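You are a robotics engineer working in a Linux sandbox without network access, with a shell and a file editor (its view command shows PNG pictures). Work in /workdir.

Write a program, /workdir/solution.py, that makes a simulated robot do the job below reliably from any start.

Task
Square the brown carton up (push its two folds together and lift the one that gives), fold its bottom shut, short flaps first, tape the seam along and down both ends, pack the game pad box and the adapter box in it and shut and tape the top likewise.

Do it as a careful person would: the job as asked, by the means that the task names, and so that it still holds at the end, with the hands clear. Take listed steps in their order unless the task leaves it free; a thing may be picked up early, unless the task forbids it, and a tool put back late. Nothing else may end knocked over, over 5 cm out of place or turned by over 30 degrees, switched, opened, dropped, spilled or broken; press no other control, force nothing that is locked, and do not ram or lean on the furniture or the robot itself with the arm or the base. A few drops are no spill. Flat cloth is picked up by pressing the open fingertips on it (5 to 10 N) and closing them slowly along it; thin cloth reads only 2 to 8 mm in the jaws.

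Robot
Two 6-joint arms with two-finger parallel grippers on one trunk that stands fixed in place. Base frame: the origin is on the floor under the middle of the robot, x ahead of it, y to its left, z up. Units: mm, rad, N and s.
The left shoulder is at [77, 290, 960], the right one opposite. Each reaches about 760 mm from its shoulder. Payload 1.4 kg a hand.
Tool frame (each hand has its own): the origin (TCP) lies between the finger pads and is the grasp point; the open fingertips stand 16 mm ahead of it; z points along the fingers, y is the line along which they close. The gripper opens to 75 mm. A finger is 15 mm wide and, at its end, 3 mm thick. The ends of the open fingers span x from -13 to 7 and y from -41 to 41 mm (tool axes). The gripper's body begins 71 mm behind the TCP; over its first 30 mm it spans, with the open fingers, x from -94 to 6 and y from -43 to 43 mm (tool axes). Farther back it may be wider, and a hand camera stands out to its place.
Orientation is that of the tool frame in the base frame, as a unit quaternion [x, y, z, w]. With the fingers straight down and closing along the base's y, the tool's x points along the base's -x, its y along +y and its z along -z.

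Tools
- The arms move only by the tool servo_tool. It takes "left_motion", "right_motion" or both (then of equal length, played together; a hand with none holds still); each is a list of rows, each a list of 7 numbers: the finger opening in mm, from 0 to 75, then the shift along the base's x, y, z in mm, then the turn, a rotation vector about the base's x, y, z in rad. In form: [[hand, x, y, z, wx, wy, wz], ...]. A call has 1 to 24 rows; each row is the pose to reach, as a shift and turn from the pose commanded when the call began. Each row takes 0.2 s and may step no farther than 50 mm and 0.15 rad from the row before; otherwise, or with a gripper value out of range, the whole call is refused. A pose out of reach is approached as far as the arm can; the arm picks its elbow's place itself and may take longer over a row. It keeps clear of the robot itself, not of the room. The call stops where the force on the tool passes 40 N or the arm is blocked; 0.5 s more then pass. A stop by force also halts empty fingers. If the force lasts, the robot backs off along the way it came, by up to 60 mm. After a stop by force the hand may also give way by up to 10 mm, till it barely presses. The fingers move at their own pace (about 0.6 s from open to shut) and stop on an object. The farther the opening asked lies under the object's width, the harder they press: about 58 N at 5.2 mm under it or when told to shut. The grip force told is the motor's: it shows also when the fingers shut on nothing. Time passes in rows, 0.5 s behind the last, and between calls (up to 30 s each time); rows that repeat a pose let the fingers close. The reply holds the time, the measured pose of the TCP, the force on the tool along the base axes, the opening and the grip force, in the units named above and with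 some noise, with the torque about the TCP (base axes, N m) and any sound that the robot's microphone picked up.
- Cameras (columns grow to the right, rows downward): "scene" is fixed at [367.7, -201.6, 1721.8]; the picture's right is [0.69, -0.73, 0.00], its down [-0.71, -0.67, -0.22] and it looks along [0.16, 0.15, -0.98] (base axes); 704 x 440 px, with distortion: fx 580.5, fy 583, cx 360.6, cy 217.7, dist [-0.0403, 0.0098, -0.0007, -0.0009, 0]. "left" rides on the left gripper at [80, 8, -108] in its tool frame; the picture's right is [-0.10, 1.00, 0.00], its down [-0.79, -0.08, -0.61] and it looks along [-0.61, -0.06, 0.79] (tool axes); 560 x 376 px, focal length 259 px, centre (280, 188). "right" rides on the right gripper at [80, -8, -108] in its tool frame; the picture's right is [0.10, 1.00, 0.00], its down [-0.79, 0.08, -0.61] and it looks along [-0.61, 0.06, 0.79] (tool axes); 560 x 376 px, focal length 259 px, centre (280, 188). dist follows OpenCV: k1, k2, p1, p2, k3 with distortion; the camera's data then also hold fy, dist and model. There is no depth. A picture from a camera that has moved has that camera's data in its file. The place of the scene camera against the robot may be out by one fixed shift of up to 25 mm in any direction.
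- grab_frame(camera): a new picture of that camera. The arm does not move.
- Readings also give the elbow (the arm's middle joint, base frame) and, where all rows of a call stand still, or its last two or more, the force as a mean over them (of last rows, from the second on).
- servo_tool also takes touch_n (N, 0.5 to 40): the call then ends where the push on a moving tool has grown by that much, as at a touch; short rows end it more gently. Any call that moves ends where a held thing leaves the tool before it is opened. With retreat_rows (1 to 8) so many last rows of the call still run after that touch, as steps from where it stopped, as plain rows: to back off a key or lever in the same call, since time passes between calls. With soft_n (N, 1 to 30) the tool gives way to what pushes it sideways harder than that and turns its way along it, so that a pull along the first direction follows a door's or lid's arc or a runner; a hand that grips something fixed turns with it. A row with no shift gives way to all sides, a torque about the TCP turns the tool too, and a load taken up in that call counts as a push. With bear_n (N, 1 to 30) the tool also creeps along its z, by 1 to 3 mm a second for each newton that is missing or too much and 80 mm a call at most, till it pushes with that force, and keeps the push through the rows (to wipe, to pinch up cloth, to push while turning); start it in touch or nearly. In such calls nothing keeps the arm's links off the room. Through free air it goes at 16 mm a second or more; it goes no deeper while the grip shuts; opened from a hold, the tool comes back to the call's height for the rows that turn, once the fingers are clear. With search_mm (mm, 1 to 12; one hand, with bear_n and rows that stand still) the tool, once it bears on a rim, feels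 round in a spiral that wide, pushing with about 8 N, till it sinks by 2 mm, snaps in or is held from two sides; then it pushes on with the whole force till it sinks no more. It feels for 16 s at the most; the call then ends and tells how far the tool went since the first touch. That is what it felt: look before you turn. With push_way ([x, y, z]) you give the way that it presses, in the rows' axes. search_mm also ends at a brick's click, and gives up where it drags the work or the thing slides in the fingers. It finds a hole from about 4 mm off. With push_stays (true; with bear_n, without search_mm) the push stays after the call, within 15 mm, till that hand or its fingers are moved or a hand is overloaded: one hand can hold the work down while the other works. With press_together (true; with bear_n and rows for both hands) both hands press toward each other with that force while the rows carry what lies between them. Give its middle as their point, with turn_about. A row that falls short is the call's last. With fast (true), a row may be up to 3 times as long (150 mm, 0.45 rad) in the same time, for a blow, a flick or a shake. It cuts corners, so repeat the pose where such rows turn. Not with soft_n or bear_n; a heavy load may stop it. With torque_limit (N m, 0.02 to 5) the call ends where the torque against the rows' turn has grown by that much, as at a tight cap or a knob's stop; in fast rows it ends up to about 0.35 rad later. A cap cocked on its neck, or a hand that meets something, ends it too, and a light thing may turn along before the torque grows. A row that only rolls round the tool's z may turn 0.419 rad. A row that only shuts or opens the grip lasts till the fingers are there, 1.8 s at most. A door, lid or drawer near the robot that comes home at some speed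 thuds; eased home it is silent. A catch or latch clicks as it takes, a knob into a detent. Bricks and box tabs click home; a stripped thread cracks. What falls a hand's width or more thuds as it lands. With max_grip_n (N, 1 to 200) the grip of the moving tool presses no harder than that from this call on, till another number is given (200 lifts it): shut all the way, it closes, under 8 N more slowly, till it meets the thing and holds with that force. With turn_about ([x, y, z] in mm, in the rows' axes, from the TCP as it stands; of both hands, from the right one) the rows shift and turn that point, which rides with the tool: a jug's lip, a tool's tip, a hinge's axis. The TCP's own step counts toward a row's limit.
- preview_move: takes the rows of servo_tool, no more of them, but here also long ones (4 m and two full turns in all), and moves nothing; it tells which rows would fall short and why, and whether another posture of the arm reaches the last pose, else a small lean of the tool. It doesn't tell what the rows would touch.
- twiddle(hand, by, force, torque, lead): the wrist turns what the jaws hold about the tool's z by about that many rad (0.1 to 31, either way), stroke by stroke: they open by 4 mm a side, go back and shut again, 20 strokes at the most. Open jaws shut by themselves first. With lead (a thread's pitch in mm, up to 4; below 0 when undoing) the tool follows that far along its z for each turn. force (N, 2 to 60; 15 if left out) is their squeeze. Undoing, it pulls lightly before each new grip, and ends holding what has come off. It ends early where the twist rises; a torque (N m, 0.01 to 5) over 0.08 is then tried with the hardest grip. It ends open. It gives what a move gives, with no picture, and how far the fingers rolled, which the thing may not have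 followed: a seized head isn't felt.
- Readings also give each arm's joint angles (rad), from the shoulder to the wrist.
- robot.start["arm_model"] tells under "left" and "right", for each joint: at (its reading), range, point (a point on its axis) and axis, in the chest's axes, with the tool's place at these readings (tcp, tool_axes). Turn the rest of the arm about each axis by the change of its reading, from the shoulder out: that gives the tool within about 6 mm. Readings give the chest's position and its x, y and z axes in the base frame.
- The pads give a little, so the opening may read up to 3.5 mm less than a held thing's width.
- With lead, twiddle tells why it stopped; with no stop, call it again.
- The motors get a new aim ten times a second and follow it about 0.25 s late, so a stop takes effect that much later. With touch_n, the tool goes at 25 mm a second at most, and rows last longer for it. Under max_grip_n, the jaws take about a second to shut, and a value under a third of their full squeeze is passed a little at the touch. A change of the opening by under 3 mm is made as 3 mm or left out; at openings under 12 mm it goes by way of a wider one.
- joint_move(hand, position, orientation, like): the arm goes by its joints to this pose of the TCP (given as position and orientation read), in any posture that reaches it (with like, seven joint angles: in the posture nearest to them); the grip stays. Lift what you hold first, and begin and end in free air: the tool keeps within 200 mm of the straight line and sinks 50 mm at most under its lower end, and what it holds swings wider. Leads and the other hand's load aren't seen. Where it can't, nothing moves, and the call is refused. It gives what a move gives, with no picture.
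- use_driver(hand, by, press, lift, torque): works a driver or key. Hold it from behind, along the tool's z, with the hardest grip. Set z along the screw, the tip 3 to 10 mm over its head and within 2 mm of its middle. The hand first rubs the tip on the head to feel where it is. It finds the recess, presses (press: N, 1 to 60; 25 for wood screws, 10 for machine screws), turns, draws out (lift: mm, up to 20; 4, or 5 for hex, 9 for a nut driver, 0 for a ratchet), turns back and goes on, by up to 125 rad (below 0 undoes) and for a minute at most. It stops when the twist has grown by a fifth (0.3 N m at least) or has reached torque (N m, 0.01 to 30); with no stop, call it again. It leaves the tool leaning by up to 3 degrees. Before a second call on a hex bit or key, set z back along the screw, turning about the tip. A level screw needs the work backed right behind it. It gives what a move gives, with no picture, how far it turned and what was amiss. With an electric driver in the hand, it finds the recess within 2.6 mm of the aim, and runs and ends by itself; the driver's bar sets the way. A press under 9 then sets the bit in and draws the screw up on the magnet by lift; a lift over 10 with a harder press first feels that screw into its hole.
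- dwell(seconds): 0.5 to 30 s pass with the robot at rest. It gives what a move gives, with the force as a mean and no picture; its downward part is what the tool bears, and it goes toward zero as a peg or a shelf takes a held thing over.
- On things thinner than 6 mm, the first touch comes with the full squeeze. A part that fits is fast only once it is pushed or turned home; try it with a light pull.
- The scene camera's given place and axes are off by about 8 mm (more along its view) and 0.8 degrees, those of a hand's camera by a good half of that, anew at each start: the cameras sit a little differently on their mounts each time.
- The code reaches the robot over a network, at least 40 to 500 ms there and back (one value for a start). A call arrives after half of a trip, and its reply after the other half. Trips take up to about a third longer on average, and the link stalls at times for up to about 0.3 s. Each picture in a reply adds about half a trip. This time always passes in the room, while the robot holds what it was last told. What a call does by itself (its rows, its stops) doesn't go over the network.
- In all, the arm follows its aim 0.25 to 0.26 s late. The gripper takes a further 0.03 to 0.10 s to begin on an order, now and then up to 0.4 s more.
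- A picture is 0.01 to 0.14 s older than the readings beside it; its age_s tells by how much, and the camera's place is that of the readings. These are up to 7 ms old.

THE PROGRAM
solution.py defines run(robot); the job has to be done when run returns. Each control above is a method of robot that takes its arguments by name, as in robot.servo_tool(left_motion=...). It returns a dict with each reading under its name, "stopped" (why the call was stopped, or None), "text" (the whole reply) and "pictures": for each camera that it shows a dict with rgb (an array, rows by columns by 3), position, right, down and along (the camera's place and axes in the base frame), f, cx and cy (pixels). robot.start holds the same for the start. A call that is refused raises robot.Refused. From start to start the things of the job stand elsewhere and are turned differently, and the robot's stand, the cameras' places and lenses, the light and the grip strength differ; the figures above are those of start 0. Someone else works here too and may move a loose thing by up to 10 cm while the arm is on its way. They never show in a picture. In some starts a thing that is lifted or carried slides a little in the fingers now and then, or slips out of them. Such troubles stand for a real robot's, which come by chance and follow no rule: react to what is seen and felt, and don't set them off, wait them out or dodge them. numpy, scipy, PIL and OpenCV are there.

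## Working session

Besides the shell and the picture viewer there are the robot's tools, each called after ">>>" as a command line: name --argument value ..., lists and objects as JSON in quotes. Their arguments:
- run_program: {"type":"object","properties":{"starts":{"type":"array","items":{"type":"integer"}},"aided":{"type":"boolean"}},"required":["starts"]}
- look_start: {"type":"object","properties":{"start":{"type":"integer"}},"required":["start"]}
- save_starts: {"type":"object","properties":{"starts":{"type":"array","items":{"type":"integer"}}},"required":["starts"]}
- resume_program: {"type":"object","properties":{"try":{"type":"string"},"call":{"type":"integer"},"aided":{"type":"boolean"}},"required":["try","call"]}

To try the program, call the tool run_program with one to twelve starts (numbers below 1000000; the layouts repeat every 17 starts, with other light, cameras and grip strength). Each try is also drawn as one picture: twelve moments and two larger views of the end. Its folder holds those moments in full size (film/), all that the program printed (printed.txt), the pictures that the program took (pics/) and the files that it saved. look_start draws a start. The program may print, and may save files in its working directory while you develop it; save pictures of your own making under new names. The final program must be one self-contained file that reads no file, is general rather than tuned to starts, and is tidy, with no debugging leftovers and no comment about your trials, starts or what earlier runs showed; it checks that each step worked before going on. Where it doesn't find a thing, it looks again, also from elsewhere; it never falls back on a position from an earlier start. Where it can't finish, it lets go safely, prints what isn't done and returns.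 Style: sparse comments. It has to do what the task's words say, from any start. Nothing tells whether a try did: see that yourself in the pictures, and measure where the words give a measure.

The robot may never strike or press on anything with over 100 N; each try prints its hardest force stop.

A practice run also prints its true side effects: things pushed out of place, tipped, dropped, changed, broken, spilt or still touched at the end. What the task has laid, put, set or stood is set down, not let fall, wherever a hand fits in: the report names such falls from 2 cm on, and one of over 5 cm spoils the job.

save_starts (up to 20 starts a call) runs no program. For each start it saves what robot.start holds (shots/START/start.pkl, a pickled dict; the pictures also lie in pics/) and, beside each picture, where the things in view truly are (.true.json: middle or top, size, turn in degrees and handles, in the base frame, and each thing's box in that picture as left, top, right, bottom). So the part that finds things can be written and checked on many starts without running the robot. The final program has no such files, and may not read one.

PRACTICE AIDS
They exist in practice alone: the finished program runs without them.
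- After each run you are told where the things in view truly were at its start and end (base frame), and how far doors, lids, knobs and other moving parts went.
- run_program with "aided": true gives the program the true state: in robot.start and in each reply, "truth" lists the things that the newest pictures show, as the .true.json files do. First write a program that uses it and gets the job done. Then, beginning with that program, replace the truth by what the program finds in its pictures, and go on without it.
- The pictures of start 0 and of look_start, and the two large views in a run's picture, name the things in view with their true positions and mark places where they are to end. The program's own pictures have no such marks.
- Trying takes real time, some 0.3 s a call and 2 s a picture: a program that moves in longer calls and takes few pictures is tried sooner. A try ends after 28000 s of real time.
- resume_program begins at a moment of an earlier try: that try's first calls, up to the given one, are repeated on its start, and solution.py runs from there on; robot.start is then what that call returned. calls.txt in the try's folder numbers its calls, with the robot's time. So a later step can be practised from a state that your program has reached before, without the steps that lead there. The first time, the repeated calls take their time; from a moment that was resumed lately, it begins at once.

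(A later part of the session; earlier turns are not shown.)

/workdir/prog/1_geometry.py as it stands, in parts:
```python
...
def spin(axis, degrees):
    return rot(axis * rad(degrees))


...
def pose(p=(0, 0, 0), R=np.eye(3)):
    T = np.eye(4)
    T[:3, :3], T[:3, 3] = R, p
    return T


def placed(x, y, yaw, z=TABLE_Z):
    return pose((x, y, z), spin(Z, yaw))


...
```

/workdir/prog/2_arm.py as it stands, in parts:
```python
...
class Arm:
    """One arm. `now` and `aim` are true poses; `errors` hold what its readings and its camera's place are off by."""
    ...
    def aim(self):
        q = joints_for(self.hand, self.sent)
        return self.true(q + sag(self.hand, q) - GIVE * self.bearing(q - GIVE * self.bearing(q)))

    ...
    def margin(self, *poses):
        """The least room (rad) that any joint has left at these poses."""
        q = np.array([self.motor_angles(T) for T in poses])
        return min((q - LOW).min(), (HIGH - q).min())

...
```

>>> run_program --starts '[15,35,36,41]' --aided true

```text
start 15: the program ran to its end; ended at 168 s after 104 calls; force stops 0; side effects: carton front bottom is still touched; picture: runs/056_start15/film.png
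truly, at the start (base frame, mm): brown carton middle [440.0, -85.0, 742.0], turned -90.0 degrees; game pad box middle [450.0, 125.0, 760.0], turned -90.0 degrees; brown carton inside top [395.0, -85.0, 823.0], turned -90.0 degrees; adapter box middle [450.0, 220.0, 765.0], turned -90.0 degrees; red tape gun middle [460.0, -494.0, 769.0], turned 0.0 degrees; brown carton right bottom flap middle [353.0, -275.0, 745.0], turned to -0.0 degrees (shut 90.0, open 0.0); brown carton back bottom flap middle [349.0, -245.0, 751.0], turned to 0.0 degrees (shut 90.0, open 0.0); brown carton left bottom flap middle [353.0, -55.0, 748.0], turned to 0.0 degrees (shut 90.0, open 0.0); brown carton left wall middle [440.0, -55.0, 748.0], turned to 2.0 degrees (shut 90.0, open 0.0); brown carton front bottom flap middle [349.0, -85.0, 742.0], turned to 0.0 degrees (shut 90.0, open 0.0); brown carton back wall middle [440.0, -245.0, 751.0], turned to 178.0 degrees (shut 90.0, open 0.0); brown carton left top flap middle [527.0, -55.0, 748.0], turned to 0.0 degrees (shut 90.0, open 0.0); brown carton front top flap middle [531.0, -85.0, 742.0], turned to 0.0 degrees (shut 90.0, open 0.0); brown carton back top flap middle [531.0, -245.0, 751.0], turned to 0.0 degrees (shut 90.0, open 0.0)
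truly, at the end (base frame, mm): brown carton middle [314.0, -83.0, 874.0], turned -97.0 degrees; game pad box middle [450.0, 125.0, 760.0], turned -90.0 degrees; brown carton inside top [395.0, -93.0, 919.0], turned -97.0 degrees; adapter box middle [450.0, 220.0, 765.0], turned -90.0 degrees; brown carton front bottom flap middle [313.0, -83.0, 965.0], turned to -2.3 degrees (shut 90.0, open 0.0); brown carton left bottom flap middle [409.0, 18.0, 961.0], turned to -0.1 degrees (shut 90.0, open 0.0); brown carton right bottom flap middle [382.0, -204.0, 962.0], turned to -0.0 degrees (shut 90.0, open 0.0); brown carton back bottom flap middle [476.0, -104.0, 966.0], turned to 0.6 degrees (shut 90.0, open 0.0); brown carton left wall middle [409.0, 18.0, 874.0], turned to 89.5 degrees (shut 90.0, open 0.0); brown carton right wall middle [382.0, -204.0, 874.0], turned to 89.5 degrees (shut 90.0, open 0.0); brown carton back wall middle [477.0, -104.0, 874.0], turned to 90.5 degrees (shut 90.0, open 0.0); brown carton front top flap middle [315.0, -83.0, 783.0], turned to 1.3 degrees (shut 90.0, open 0.0); brown carton left top flap middle [409.0, 17.0, 786.0], turned to 0.8 degrees (shut 90.0, open 0.0); brown carton right top flap middle [382.0, -205.0, 787.0], turned to -0.0 degrees (shut 90.0, open 0.0); brown carton back top flap middle [477.0, -104.0, 783.0], turned to 0.1 degrees (shut 90.0, open 0.0)
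truly, parts that move: brown carton right bottom flap turns from 90 (shut) to 0 (open) degrees: -0 at the start, -0 to -0 on the way, -0 at the end; brown carton back bottom flap turns from 90 (shut) to 0 (open) degrees: 0 at the start, -6.3 to 0.6 on the way, 0.6 at the end; brown carton left bottom flap turns from 90 (shut) to 0 (open) degrees: 0 at the start, -0.1 to 0 on the way, -0.1 at the end; brown carton left wall turns from 90 (shut) to 0 (open) degrees: 2 at the start, 2 to 135 on the way, 89.5 at the end; brown carton front bottom flap turns from 90 (shut) to 0 (open) degrees: 0 at the start, -2.3 to 1 on the way, -2.3 at the end; brown carton back wall turns from 90 (shut) to 0 (open) degrees: 178 at the start, 45 to 178 on the way, 90.5 at the end; brown carton left top flap turns from 90 (shut) to 0 (open) degrees: 0 at the start, 0 to 1.8 on the way, 0.8 at the end; brown carton front top flap turns from 90 (shut) to 0 (open) degrees: 0 at the start, 0 to 1.4 on the way, 1.3 at the end

start 35: the program ran to its end; ended at 521 s after 264 calls; force stops 0; side effects: carton is still touched; picture: runs/056_start35/film.png
truly, at the start (base frame, mm): brown carton middle [480.0, -84.0, 742.0], turned -104.0 degrees; game pad box middle [502.0, 101.0, 760.0], turned -109.0 degrees; brown carton inside top [436.0, -74.0, 823.0], turned -104.0 degrees; adapter box middle [533.0, 203.0, 765.0], turned -94.0 degrees; brown carton back bottom flap middle [353.0, -218.0, 751.0], turned to 0.0 degrees (shut 90.0, open 0.0); brown carton back wall middle [442.0, -240.0, 751.0], turned to 178.0 degrees (shut 90.0, open 0.0); brown carton front bottom flap middle [391.0, -63.0, 742.0], turned to 0.0 degrees (shut 90.0, open 0.0); brown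 carton left bottom flap middle [402.0, -34.0, 748.0], turned to 0.0 degrees (shut 90.0, open 0.0); brown carton left wall middle [487.0, -55.0, 748.0], turned to 2.0 degrees (shut 90.0, open 0.0); brown carton back top flap middle [530.0, -261.0, 751.0], turned to 0.0 degrees (shut 90.0, open 0.0); brown carton front top flap middle [569.0, -106.0, 742.0], turned to 0.0 degrees (shut 90.0, open 0.0); brown carton left top flap middle [572.0, -76.0, 748.0], turned to 0.0 degrees (shut 90.0, open 0.0); red tape gun middle [502.0, -482.0, 769.0], turned 15.0 degrees
truly, at the end (base frame, mm): brown carton middle [188.0, 119.0, 837.0], turned -81.0 degrees; game pad box middle [502.0, 101.0, 760.0], turned -109.0 degrees; adapter box middle [533.0, 203.0, 765.0], turned -94.0 degrees; red tape gun middle [440.0, -506.0, 769.0], turned 54.0 degrees; brown carton right wall middle [282.0, 25.0, 869.0], turned to 91.5 degrees (shut 90.0, open 0.0); brown carton right bottom flap middle [260.0, 65.0, 909.0], turned to 91.8 degrees (shut 90.0, open 0.0); brown carton back bottom flap middle [287.0, 146.0, 951.0], turned to 50.4 degrees (shut 90.0, open 0.0); brown carton right top flap middle [310.0, 25.0, 786.0], turned to -0.0 degrees (shut 90.0, open 0.0); brown carton back wall middle [340.0, 151.0, 888.0], turned to 88.5 degrees (shut 90.0, open 0.0); red phono plug middle [560.0, -839.0, 746.0], turned 180.0 degrees; brown carton front bottom flap middle [192.0, 124.0, 920.0], turned to 49.2 degrees (shut 90.0, open 0.0); brown carton back top flap middle [369.0, 151.0, 801.0], turned to -0.2 degrees (shut 90.0, open 0.0); brown carton left bottom flap middle [239.0, 206.0, 902.0], turned to 91.5 degrees (shut 90.0, open 0.0); brown carton front top flap middle [217.0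, 119.0, 751.0], turned to 0.9 degrees (shut 90.0, open 0.0)
truly, parts that move: brown carton back bottom flap turns from 90 (shut) to 0 (open) degrees: 0 at the start, -6.6 to 90.3 on the way, 50.4 at the end; brown carton back wall turns from 90 (shut) to 0 (open) degrees: 178 at the start, 45 to 178 on the way, 88.5 at the end; brown carton front bottom flap turns from 90 (shut) to 0 (open) degrees: 0 at the start, -2.7 to 90.4 on the way, 49.2 at the end; brown carton left bottom flap turns from 90 (shut) to 0 (open) degrees: 0 at the start, -0.1 to 151.8 on the way, 91.5 at the end; brown carton left wall turns from 90 (shut) to 0 (open) degrees: 2 at the start, 2 to 135 on the way, 91.7 at the end; brown carton back top flap turns from 90 (shut) to 0 (open) degrees: 0 at the start, -3.3 to 7.9 on the way, -0.2 at the end; brown carton front top flap turns from 90 (shut) to 0 (open) degrees: 0 at the start, -0.3 to 7.9 on the way, 0.9 at the end; brown carton left top flap turns from 90 (shut) to 0 (open) degrees: 0 at the start, 0 to 2.4 on the way, 0.7 at the end

start 36: the program ran to its end; ended at 209 s after 131 calls; force stops 0; side effects: none; picture: runs/056_start36/film.png
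truly, at the start (base frame, mm): brown carton middle [281.0, -117.0, 742.0], turned -57.0 degrees; game pad box middle [389.0, 94.0, 760.0], turned -101.0 degrees; brown carton inside top [243.0, -141.0, 823.0], turned -57.0 degrees; adapter box middle [331.0, 220.0, 765.0], turned -74.0 degrees; brown carton back wall middle [367.0, -251.0, 751.0], turned to 178.0 degrees (shut 90.0, open 0.0); brown carton back bottom flap middle [291.0, -301.0, 751.0], turned to 0.0 degrees (shut 90.0, open 0.0); brown carton back top flap middle [444.0, -202.0, 751.0], turned to 0.0 degrees (shut 90.0, open 0.0); brown carton left wall middle [264.0, -92.0, 748.0], turned to 2.0 degrees (shut 90.0, open 0.0); brown carton front bottom flap middle [204.0, -166.0, 742.0], turned to 0.0 degrees (shut 90.0, open 0.0); brown carton left top flap middle [338.0, -44.0, 748.0], turned to 0.0 degrees (shut 90.0, open 0.0); brown carton left bottom flap middle [191.0, -139.0, 748.0], turned to 0.0 degrees (shut 90.0, open 0.0); brown carton front top flap middle [357.0, -67.0, 742.0], turned to 0.0 degrees (shut 90.0, open 0.0); red tape gun middle [332.0, -498.0, 769.0], turned 5.0 degrees; leaflet middle [708.0, -180.0, 873.0], turned -73.0 degrees
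truly, at the end (base frame, mm): brown carton middle [396.0, -150.0, 742.0], turned -93.0 degrees; game pad box middle [389.0, 94.0, 760.0], turned -101.0 degrees; adapter box middle [331.0, 220.0, 765.0], turned -74.0 degrees; brown carton back bottom flap middle [305.0, -137.0, 905.0], turned to 0.0 degrees (shut 90.0, open 0.0); brown carton back wall middle [397.0, -142.0, 905.0], turned to 87.4 degrees (shut 90.0, open 0.0); brown carton right bottom flap middle [302.0, -252.0, 823.0], turned to -0.0 degrees (shut 90.0, open 0.0); brown carton back top flap middle [488.0, -148.0, 905.0], turned to -0.1 degrees (shut 90.0, open 0.0); brown carton right wall middle [390.0, -258.0, 824.0], turned to 92.6 degrees (shut 90.0, open 0.0); brown carton left bottom flap middle [316.0, -29.0, 824.0], turned to -0.1 degrees (shut 90.0, open 0.0); brown carton left wall middle [403.0, -34.0, 824.0], turned to 92.6 degrees (shut 90.0, open 0.0); brown carton front bottom flap middle [305.0, -144.0, 742.0], turned to 0.9 degrees (shut 90.0, open 0.0); brown carton right top flap middle [477.0, -263.0, 823.0], turned to -0.0 degrees (shut 90.0, open 0.0); brown carton left top flap middle [490.0, -40.0, 824.0], turned to 0.8 degrees (shut 90.0, open 0.0); red tape gun middle [332.0, -498.0, 769.0], turned 5.0 degrees; leaflet middle [708.0, -180.0, 873.0], turned -73.0 degrees
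truly, parts that move: brown carton back wall turns from 90 (shut) to 0 (open) degrees: 178 at the start, 45 to 178 on the way, 87.4 at the end; brown carton back bottom flap turns from 90 (shut) to 0 (open) degrees: 0 at the start, 0 to 0 on the way, 0 at the end; brown carton back top flap turns from 90 (shut) to 0 (open) degrees: 0 at the start, -0.2 to 0 on the way, -0.1 at the end; brown carton left wall turns from 90 (shut) to 0 (open) degrees: 2 at the start, 2 to 135 on the way, 92.6 at the end; brown carton front bottom flap turns from 90 (shut) to 0 (open) degrees: 0 at the start, 0 to 1.2 on the way, 0.9 at the end; brown carton left top flap turns from 90 (shut) to 0 (open) degrees: 0 at the start, 0 to 2.6 on the way, 0.8 at the end; brown carton left bottom flap turns from 90 (shut) to 0 (open) degrees: 0 at the start, -0.1 to 0 on the way, -0.1 at the end; brown carton front top flap turns from 90 (shut) to 0 (open) degrees: 0 at the start, 0 to 0 on the way, 0 at the end

start 41: the program ran to its end; ended at 540 s after 256 calls; force stops 0; side effects: carton left is still touched; picture: runs/056_start41/film.png
truly, at the start (base frame, mm): brown carton middle [472.0, -162.0, 742.0], turned -74.0 degrees; game pad box middle [472.0, 99.0, 760.0], turned -86.0 degrees; brown carton inside top [429.0, -174.0, 823.0], turned -74.0 degrees; adapter box middle [536.0, 241.0, 765.0], turned -113.0 degrees; brown carton left bottom flap middle [380.0, -157.0, 748.0], turned to 0.0 degrees (shut 90.0, open 0.0); brown carton front bottom flap middle [384.0, -187.0, 742.0], turned to 0.0 degrees (shut 90.0, open 0.0); brown carton left wall middle [464.0, -133.0, 748.0], turned to 2.0 degrees (shut 90.0, open 0.0); brown carton back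 bottom flap middle [427.0, -341.0, 751.0], turned to 0.0 degrees (shut 90.0, open 0.0); brown carton left top flap middle [548.0, -110.0, 748.0], turned to 0.0 degrees (shut 90.0, open 0.0); brown carton back wall middle [515.0, -316.0, 751.0], turned to 178.0 degrees (shut 90.0, open 0.0); brown carton front top flap middle [560.0, -138.0, 742.0], turned to 0.0 degrees (shut 90.0, open 0.0); brown carton back top flap middle [603.0, -291.0, 751.0], turned to 0.0 degrees (shut 90.0, open 0.0)
truly, at the end (base frame, mm): brown carton middle [299.0, 30.0, 876.0], turned 9.0 degrees; game pad box middle [472.0, 99.0, 760.0], turned -86.0 degrees; brown carton inside top [275.0, 111.0, 916.0], turned 9.0 degrees; adapter box middle [536.0, 241.0, 765.0], turned -113.0 degrees; brown carton front bottom flap middle [279.0, 71.0, 923.0], turned to 90.1 degrees (shut 90.0, open 0.0); red tape gun middle [445.0, -510.0, 769.0], turned 57.0 degrees; brown carton left bottom flap middle [205.0, 101.0, 898.0], turned to 91.2 degrees (shut 90.0, open 0.0); brown carton back bottom flap middle [264.0, 152.0, 921.0], turned to 87.7 degrees (shut 90.0, open 0.0); brown carton right bottom flap middle [341.0, 121.0, 936.0], turned to 91.1 degrees (shut 90.0, open 0.0); brown carton left wall middle [179.0, 94.0, 842.0], turned to 90.8 degrees (shut 90.0, open 0.0); brown carton right wall middle [392.0, 129.0, 903.0], turned to 90.8 degrees (shut 90.0, open 0.0); brown carton back wall middle [272.0, 192.0, 869.0], turned to 89.2 degrees (shut 90.0, open 0.0); brown carton right top flap middle [416.0, 128.0, 819.0], turned to -0.8 degrees (shut 90.0, open 0.0); red phono plug middle [560.0, -839.0, 746.0], turned -180.0 degrees
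truly, parts that move: brown carton left bottom flap turns from 90 (shut) to 0 (open) degrees: 0 at the start, -0.1 to 151.9 on the way, 91.2 at the end; brown carton front bottom flap turns from 90 (shut) to 0 (open) degrees: 0 at the start, -2.9 to 90.4 on the way, 90.1 at the end; brown carton left wall turns from 90 (shut) to 0 (open) degrees: 2 at the start, 2 to 135 on the way, 90.8 at the end; brown carton back bottom flap turns from 90 (shut) to 0 (open) degrees: 0 at the start, -6.5 to 90.4 on the way, 87.7 at the end; brown carton left top flap turns from 90 (shut) to 0 (open) degrees: 0 at the start, 0 to 2.5 on the way, 0.7 at the end; brown carton back wall turns from 90 (shut) to 0 (open) degrees: 178 at the start, 45 to 178 on the way, 89.2 at the end; brown carton front top flap turns from 90 (shut) to 0 (open) degrees: 0 at the start, -0.2 to 7 on the way, -0.1 at the end; brown carton back top flap turns from 90 (shut) to 0 (open) degrees: 0 at the start, -2.4 to 5.7 on the way, 0.2 at the end
```

```bash
cd /workdir; for s in 15 36; do W=170 ./lg 56 $s "calibrated|locate (game|adap|tape)|easiest|^    [~^]" | sed -n '/== lay/,$p' | tail -24; done
```

```text
  width 2.7
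  #33 lW=89.7 rW=89.7 [339, -250, 871] y-52.0 t90
   locate carton ['scene'] False [ 401.8 -196.4   37.7   90.3   -0.9   -2.     2.5    0. ] worth 0.43 unsure [1.3 1.3 0.9 1.2 1.  1.  1.1 3. ] 75
  #35 lW=89.7 rW=89.7 [339, -250, 871] y-52.0 t90
   locate carton ['left', 'scene'] True [ 401.6 -195.9   36.9   91.3   -0.6   -2.4    0.8    0. ] worth 0.78 unsure [0.8 0.8 0.4 0.8 0.9 0.8 0.6 3. ] 154
== short call 91 t 153
  #36 lW=89.7 rW=89.7 [339, -250, 871] y-52.0 t90
   locate carton ['scene'] False [ 401.9 -195.9   37.7   90.3   -1.    -2.3    2.7    0. ] worth 0.43 unsure [1.3 1.3 0.9 1.2 1.  1.  1.1 3. ] 75
  #38 lW=89.7 rW=89.7 [339, -250, 871] y-52.0 t90
   locate carton ['left', 'scene'] True [ 401.1 -194.    37.9   90.1   -1.5   -3.5    3.2    0. ] worth 0.93 unsure [0.6 0.8 0.4 0.7 0.7 0.8 0.8 3. ] 122
  #39 lW=89.7 rW=89.7 [339, -250, 871] y-52.0 t90
   locate carton ['scene'] True [ 400.2 -198.4   37.9   89.6    0.6   -1.8    0.9    0.8] worth 0.71 unsure [0.9 0.7 0.5 0.7 1.1 0.6 0.9 0.7] 195
carry [ 400.2 -198.4   37.9] [400. -85.  -7.] [1, -1, 0]
  width 2.7
   TEXT 101 168.0 ['right hand out of reach, : row 5 (row 5: the arm would meet the other arm; short by 6.0 mm and 0.0 rad)']
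FAILED call 101     ~~~~~~~~~^^^^^^^^^^^^^^^^^^^^^^^^^^^^^^^^^^^^^^^^^^^^^^^^^^^^^^^^^^^^^^^^^^^^^^^^^^^^
  File "solution.py", line 1628, in _dev_play
    try: return _play(self,tracks,*a,**k)
                ~~~~~^^^^^^^^^^^^^^^^^^^^
  File "solution.py", line 355, in play
    raise Stopped(stopped)
<run_path>.Stopped: out of reach

  #40 fB=-2.3 lW=89.5 rW=89.5 [314, -83, 874] y-97.0 t90
  #40 lW=92.6 rW=92.6 [396, -150, 742] y-93.0 t0
   locate carton ['scene'] False [ 390.2 -150.6   -3.    93.2    0.     0.     0.     0. ] worth 0.97 unsure [0.8 2.9 0.5 1.1 0.1 0.1 0.1 0.1] 96
  #42 lW=92.6
   locate carton ['right', 'scene'] False [ 392.8 -153.1   -2.6   93.     0.     0.     0.     0. ] worth 0.66 unsure [0.3 4.  0.2 1.5 0.1 0.1 0.1 0.1] 169
  #44 lW=92.6 rW=92.6 [396, -150, 742] y-93.0 t0
   locate carton ['right', 'scene'] True [ 388.2 -156.1   -3.1   95.     0.     0.     0.     0. ] worth 0.88 unsure [0.4 0.5 0.3 0.3 0.1 0.1 0.1 0.1] 172
  #45 lW=92.6 rW=92.6 [396, -150, 742] y-93.0 t0
   locate carton ['scene', 'right'] False [ 440.4 -153.7   -2.4   93.4    0.     0.     0.     0. ] worth 0.93 unsure [7.8 3.3 1.  1.1 0.1 0.1 0.1 0.1] 34
  #47 lW=92.6 rW=92.6 [396, -150, 742] y-93.0 t0
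   locate carton ['scene'] False [ 390.2 -150.6   -3.    93.2    0.     0.     0.     0. ] worth 0.97 unsure [0.8 2.8 0.5 1.1 0.1 0.1 0.1 0.1] 96
  #49 lW=92.6 rW=92.6
   locate carton ['right', 'scene'] False [ 449.9 -159.6   -1.7   95.5    0.     0.     0.     0. ] worth 0.78 unsure [11.  10.7  0.8  3.7  0.1  0.1  0.1  0.1] 37
  #51 lW=92.6 rW=92.6
   locate carton ['right', 'scene'] False [ 390.8 -152.    -2.7   93.3    0.     0.     0.     0. ] worth 0.75 unsure [0.4 2.7 0.3 1.  0.1 0.1 0.1 0.1] 156
  #53 lW=92.6 rW=92.6 [396, -150, 742] y-93.0 t0
   locate carton ['right', 'scene'] False [ 389.9 -151.5   -2.4   92.5    0.     0.     0.     0. ] worth 0.78 unsure [0.7 3.  0.4 1.1 0.1 0.1 0.1 0.1] 102
FAILED call 128     ~~~~~~~~~~~~^^^^^^^^^^^^^^^^^^^^^^^^^^^^^^^^^^^^^^^^^^^^^^^^^^^
  File "solution.py", line 847, in approach
    self.find(thing, *poses)
  File "solution.py", line 838, in find
    raise Failed(f"the {thing.name} is not to be found")
<run_path>.Failed: the carton is not to be found

  #54 lW=92.6 rW=92.6 [396, -150, 742] y-93.0 t0
```

```bash
cd /workdir && for s in 35 41; do W=170 ./lg 56 $s "calibrated|locate|easiest|^    [~^]|fold (left|right)|width|^  File|^    [a-z]+ ?[a-z.]*\(|^    raise|^    try" | sed -n '/== long/,$p' | head -48; done
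```

```text
== long call 170 t 322
  #55 lB=91.9 lW=87.6 rB=92.3 rW=87.6 [386, -157, 871] y-31.0 t90
  #56 bB=52.9 fT=1.7 lB=91.9 lW=87.6 rB=92.3 rW=87.6 [386, -167, 871] y-31.0 t90
  #57 bB=52.8 bT=1.6 fB=90.3 fT=3.4 lB=91.9 lW=87.6 rB=92.3
straddle [15.1 82.5 18.5]
== tape call 206 t 389
  #58 bB=82.6 bT=-1.6 fB=90.3 fT=6.5 lB=91.9 lW=87.6 rB=92.3 rW=87.6
  #60 bB=83.3 bT=-1.9 fB=90.4 fT=6.8 lB=91.9 lW=87.7 rB=92.3 rW=87.7
ready roller [   7.2 -186.8   59.8] lean 19.82 F [-0.4 -0.   0.1] L [14.7 82.4 18.2] []
   TEXT 221 420.0 ['heard: rip']
wall roller [  -3.3 -129.5  -47.9] lean 14.97 F [ 0.2  7.4 -0.5] L [14.5 82.5 18.1] ['rip']
   TEXT 222 422.9 ['heard: rip, rip']
up roller [  -2.6 -123.9  -10.9] lean 16.35 F [0.1 5.9 0.4] L [14.2 85.9 18.2] ['rip', 'rip']
edge roller [ -41.6 -125.6  -31. ] lean 22.76 F [-0.6  5.  -0.5] L [13.  82.5 17.7] []
top roller [ -51.2 -118.7  -19.7] lean 28.08 F [-0.5  7.4 -0.9] L [12.  90.  16.9] []
   TEXT 225 434.6 ['heard: snap']
t95 roller [-56.5 103.7 -49.2] lean 35.75 F [ 0.   0.6 -0.5] L [154.8  46.7  65.3] ['snap']
pin roller [-55.2 105.8 -49.8] lean 35.61 F [-0.1  0.5 -0.5] L [  36.7   21.9 -103. ] []
  #62 bB=52.3 fB=47.9 lB=91.7 lW=91.6 rB=91.9 rW=91.6 [210, 44, 845] y-68.0 t74
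edge roller [-13.2 109.3  -5.5] lean 61.63 F [ 0.  -0.5 -0.7] L [  36.8   22.1 -103.2] []
on roller [-42.5  79.4   4.8] lean 68.21 F [ 0.4 -1.  -0.4] L [  35.5   36.2 -106.7] []
w55 roller [-44.4  78.1 -36. ] lean 68.22 F [ 0.7 -1.6 -0.8] L [  34.7   36.7 -107.1] []
cut48 roller [-34.6  81.7 -47.8] lean 55.37 F [-0.7  0.2 -0.1] L [  34.7   36.7 -107.1] []
cut40 roller [-35.5  77.3 -50.1] lean 47.52 F [-0.4  0.1  0. ] L [  34.7   36.7 -107.1] []
cut34 roller [-33.2  75.  -52. ] lean 41.46 F [-0.6  0.4  0.4] L [  34.6   36.8 -107.2] []
cut26 roller [-26.9  72.4 -54.2] lean 33.43 F [-1.5  1.1  1.5] L [  34.7   36.8 -107.2] []
away roller [ -3.  152.9 -43.1] lean 30.73 F [ 0.3  0.3 -0.5] L [ 29.   -5.5 -70.4] []
  #63 bB=50.4 fB=49.2 lB=91.5 lW=91.8 rB=91.8 rW=91.8 [188, 118, 837] y-80.0 t72
  #65 bB=50.4 fB=49.2 lB=91.5 rB=91.8 rW=91.7 [188, 118, 837] y-80.0 t72
  #67 bB=50.4 fB=49.2 lB=91.5 rB=91.8 rW=91.7 [188, 119, 837] y-81.0 t72
  #69 bB=50.4 fB=49.2 lB=91.5 rB=91.8 rW=91.5 [188, 119, 837] y-81.0 t72
== turn call 261 t 516
   REACH 262 right -0.16
FAILED call 261     ~~~~~~~~~^^^^^^^^^^^^^^^^^^^^^^^^^^^^^^^^^^^^^^^^^^^^^^^^^^^^^^^^^^^^^^^^^^^^^^^^^^^^^^^^^^^^^^^^^^^^^
                ~~~~~^^^^^^^^^^^^^^^^^^^^
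<run_path>.Failed: the right hand does not reach that far

  #70 bB=50.4 fB=49.2 lB=91.5 rB=91.8 rW=91.5 [188, 119, 837] y-81.0 t72
== long call 163 t 336
  #52 lB=92 lW=88.7 rB=92.2 rW=88.7 [387, -165, 871] y-30.0 t90
  #53 bB=52.9 fT=1.9 lB=92 lW=87.6 rB=92.1 rW=87.6 [386, -175, 871] y-30.0 t90
  #54 bB=52.9 bT=2.2 fB=90.3 fT=2.7 lB=92 lW=87.7 rB=92.1 [389, -170, 871] y-31.0 t90
straddle [11.7 82.1 18.6]
== tape call 199 t 406
  #55 bB=85.8 fB=90.4 fT=5.6 lB=92 lW=87.7 rB=92.1 rW=87.7 [387, -174, 871] y-31.0 t90
  #57 bB=86.4 fB=90.4 fT=6 lB=92 lW=87.8 rB=92.1 rW=87.8 [386, -174, 871] y-31.0 t90
ready roller [   9.7 -184.8   59.3] lean 19.53 F [-0.8 -0.   0.2] L [10.1 82.2 18.5] []
   TEXT 214 438.3 ['heard: rip']
wall roller [  -2.8 -130.7  -45. ] lean 15.2 F [ 0.6  7.2 -1.3] L [10.1 83.  18.3] ['rip']
   TEXT 215 441.2 ['heard: rip']
up roller [  -0.1 -121.7  -11.5] lean 16.13 F [-0.4  5.8  0.8] L [ 9.8 90.6 18.9] ['rip']
   TEXT 216 445.8 ['heard: rip']
edge roller [ -40.  -127.8  -28.4] lean 22.74 F [-0.5  5.  -0.7] L [ 8.4 82.7 17.9] ['rip']
top roller [ -48.7 -120.   -17.8] lean 28.71 F [-0.6  7.6 -0.7] L [ 8.  91.2 18.6] []
   TEXT 218 452.7 ['heard: snap']
t95 roller [-39.1  49.6   3.6] lean 42.79 F [-2.8  7.  -3.6] L [153.9  43.1  65.5] ['snap']
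pin roller [-39.   49.7   3.6] lean 42.79 F [-2.7  7.  -3.7] L [  37.6   21.2 -105.5] []
  #59 bB=87.8 fB=90.3 lB=91.9 lW=92.3 rB=91.9 rW=92.3 [262, -61, 893] y-15.0 t90
edge roller [-25.8  71.7  55.6] lean 68.55 F [-1.6  3.4 -8.4] L [  37.5   19.3 -104.2] []
on roller [-46.2  75.8  11.8] lean 69.17 F [ 0.6 -1.4 -1.5] L [  36.1   35.2 -109.6] []
w55 roller [-51.1  73.6 -31.3] lean 69.5 F [ 1.4 -2.  -1.5] L [  35.5   35.3 -109.9] []
cut48 roller [-39.2  79.8 -48.2] lean 55.51 F [ 0.  -0.2 -0.3] L [  35.5   35.3 -109.9] []
cut40 roller [-36.2  78.2 -49.2] lean 47.49 F [ 0.2 -0.6 -0.7] L [  35.3   35.4 -109.9] []
cut34 roller [-34.   75.1 -51.1] lean 41.47 F [-0.4  0.2 -0. ] L [  35.4   35.4 -109.9] []
cut26 roller [-27.8  72.3 -50.5] lean 33.48 F [ 0.  -0.2 -0.5] L [  35.4   35.4 -110. ] []
away roller [ -5.3 150.5 -46.3] lean 31.01 F [-0.7  1.1  0.8] L [ 27.   -5.4 -69.9] []
  #60 bB=87.7 fB=90.2 lB=91.2 lW=90.8 rB=91.1 rW=90.8 [299, 30, 876] y9.0 t92
  #62 bB=87.7 fB=90.2 lB=91.2 rB=91.1 rW=90.8 [299, 30, 876] y9.0 t92
  #64 bB=87.7 fB=90.1 lB=91.2 lW=90.8 rB=91.1 rW=90.8 [299, 30, 876] y9.0 t92
  #66 bB=87.7 fB=90.1 lB=91.2 lW=90.8 rB=91.1 rW=90.8 [299, 30, 876] y9.0 t92
FAILED call 253                           ~~~~^^^^^
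<run_path>.Failed: the carton is not to be found

  #67 bB=87.7 fB=90.1 lB=91.2 lW=90.8 rB=91.1 rW=90.8 [299, 30, 876] y9.0 t92
```

View /workdir/runs/056_start41/film.png

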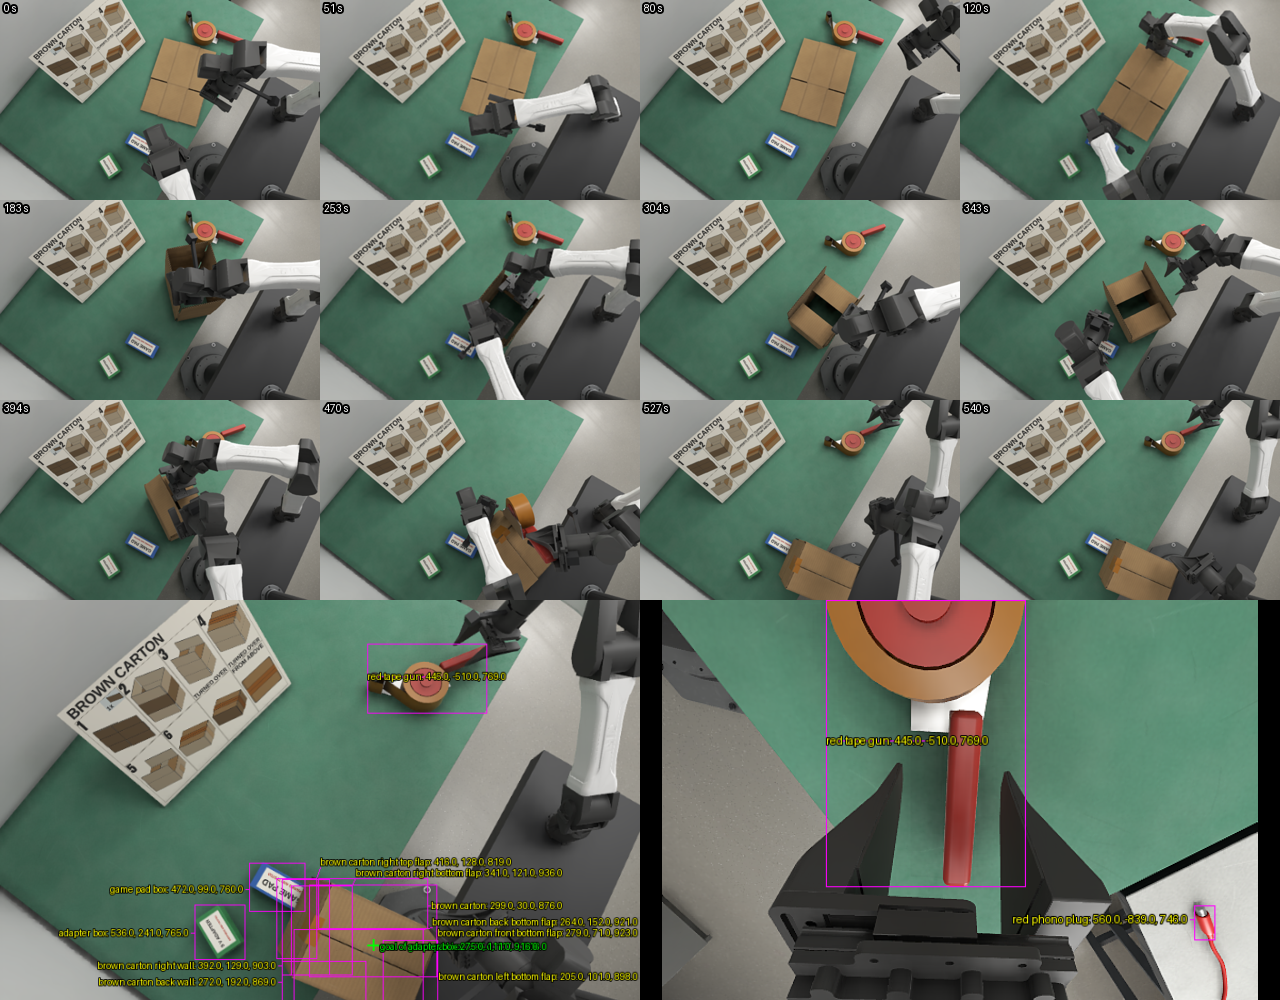

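```bash
cd /workdir
./p <<'E'
L=Arm('left')
for yaw in (-46,-30,-7):
 for cx,cy in ((380,-60),(380,-90),(400,-60),(400,-90),(415,-90)):
  C=placed(cx,cy,yaw,839.5); h=36
  def ins(x,y,z,lean,phi=0): return C@pose((x,y,7-99.5+h+z),spin(Y,-lean)@spin(X,-phi)@aim(-Z,-Y))
  print(yaw,cx,cy,*['%5.2f'%L.margin(ins(*a)) for a in ((-30,0,205,22),(0,0,195,20),(0,0,190,28),(0,0,150,17),(0,-8,112,10),(34,-10,62,9),(42,4,38,8),(42,4,0,8),(-28,4,38,2),(0,0,178,20))])
E
```

```text
-46 380 -60  0.55  0.49  0.54  0.54  0.49  0.51  0.49  0.54  0.55  0.54
-46 380 -90  0.50  0.43  0.49  0.49  0.42  0.33  0.23  0.33  0.50  0.49
-46 400 -60  0.54  0.45  0.57  0.53  0.44  0.41  0.32  0.40  0.52  0.52
-46 400 -90  0.50  0.39  0.52  0.47  0.35  0.09 -0.13  0.07  0.44  0.46
-46 415 -90  0.47  0.34  0.54  0.43  0.29 -0.20 -0.38 -0.23  0.39  0.42
-30 380 -60  0.22  0.24  0.24  0.24  0.23  0.24  0.28  0.28  0.25  0.24
-30 380 -90  0.17  0.19  0.20  0.19  0.18  0.20  0.23  0.23  0.20  0.19
-30 400 -60  0.25  0.27  0.27  0.27  0.26  0.27  0.30  0.30  0.28  0.27
-30 400 -90  0.21  0.23  0.23  0.23  0.21  0.23  0.22  0.26  0.23  0.23
-30 415 -90  0.23  0.25  0.25  0.25  0.23  0.06 -0.04  0.13  0.25  0.25
-7 380 -60 -0.27 -0.21 -0.22 -0.21 -0.21 -0.16 -0.13 -0.13 -0.20 -0.21
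-7 380 -90 -0.31 -0.26 -0.26 -0.26 -0.25 -0.21 -0.17 -0.17 -0.25 -0.26
-7 400 -60 -0.23 -0.18 -0.18 -0.18 -0.18 -0.13 -0.10 -0.10 -0.17 -0.18
-7 400 -90 -0.27 -0.22 -0.23 -0.22 -0.22 -0.18 -0.14 -0.14 -0.21 -0.22
-7 415 -90 -0.25 -0.20 -0.20 -0.20 -0.20 -0.16 -0.12 -0.12 -0.19 -0.20
```

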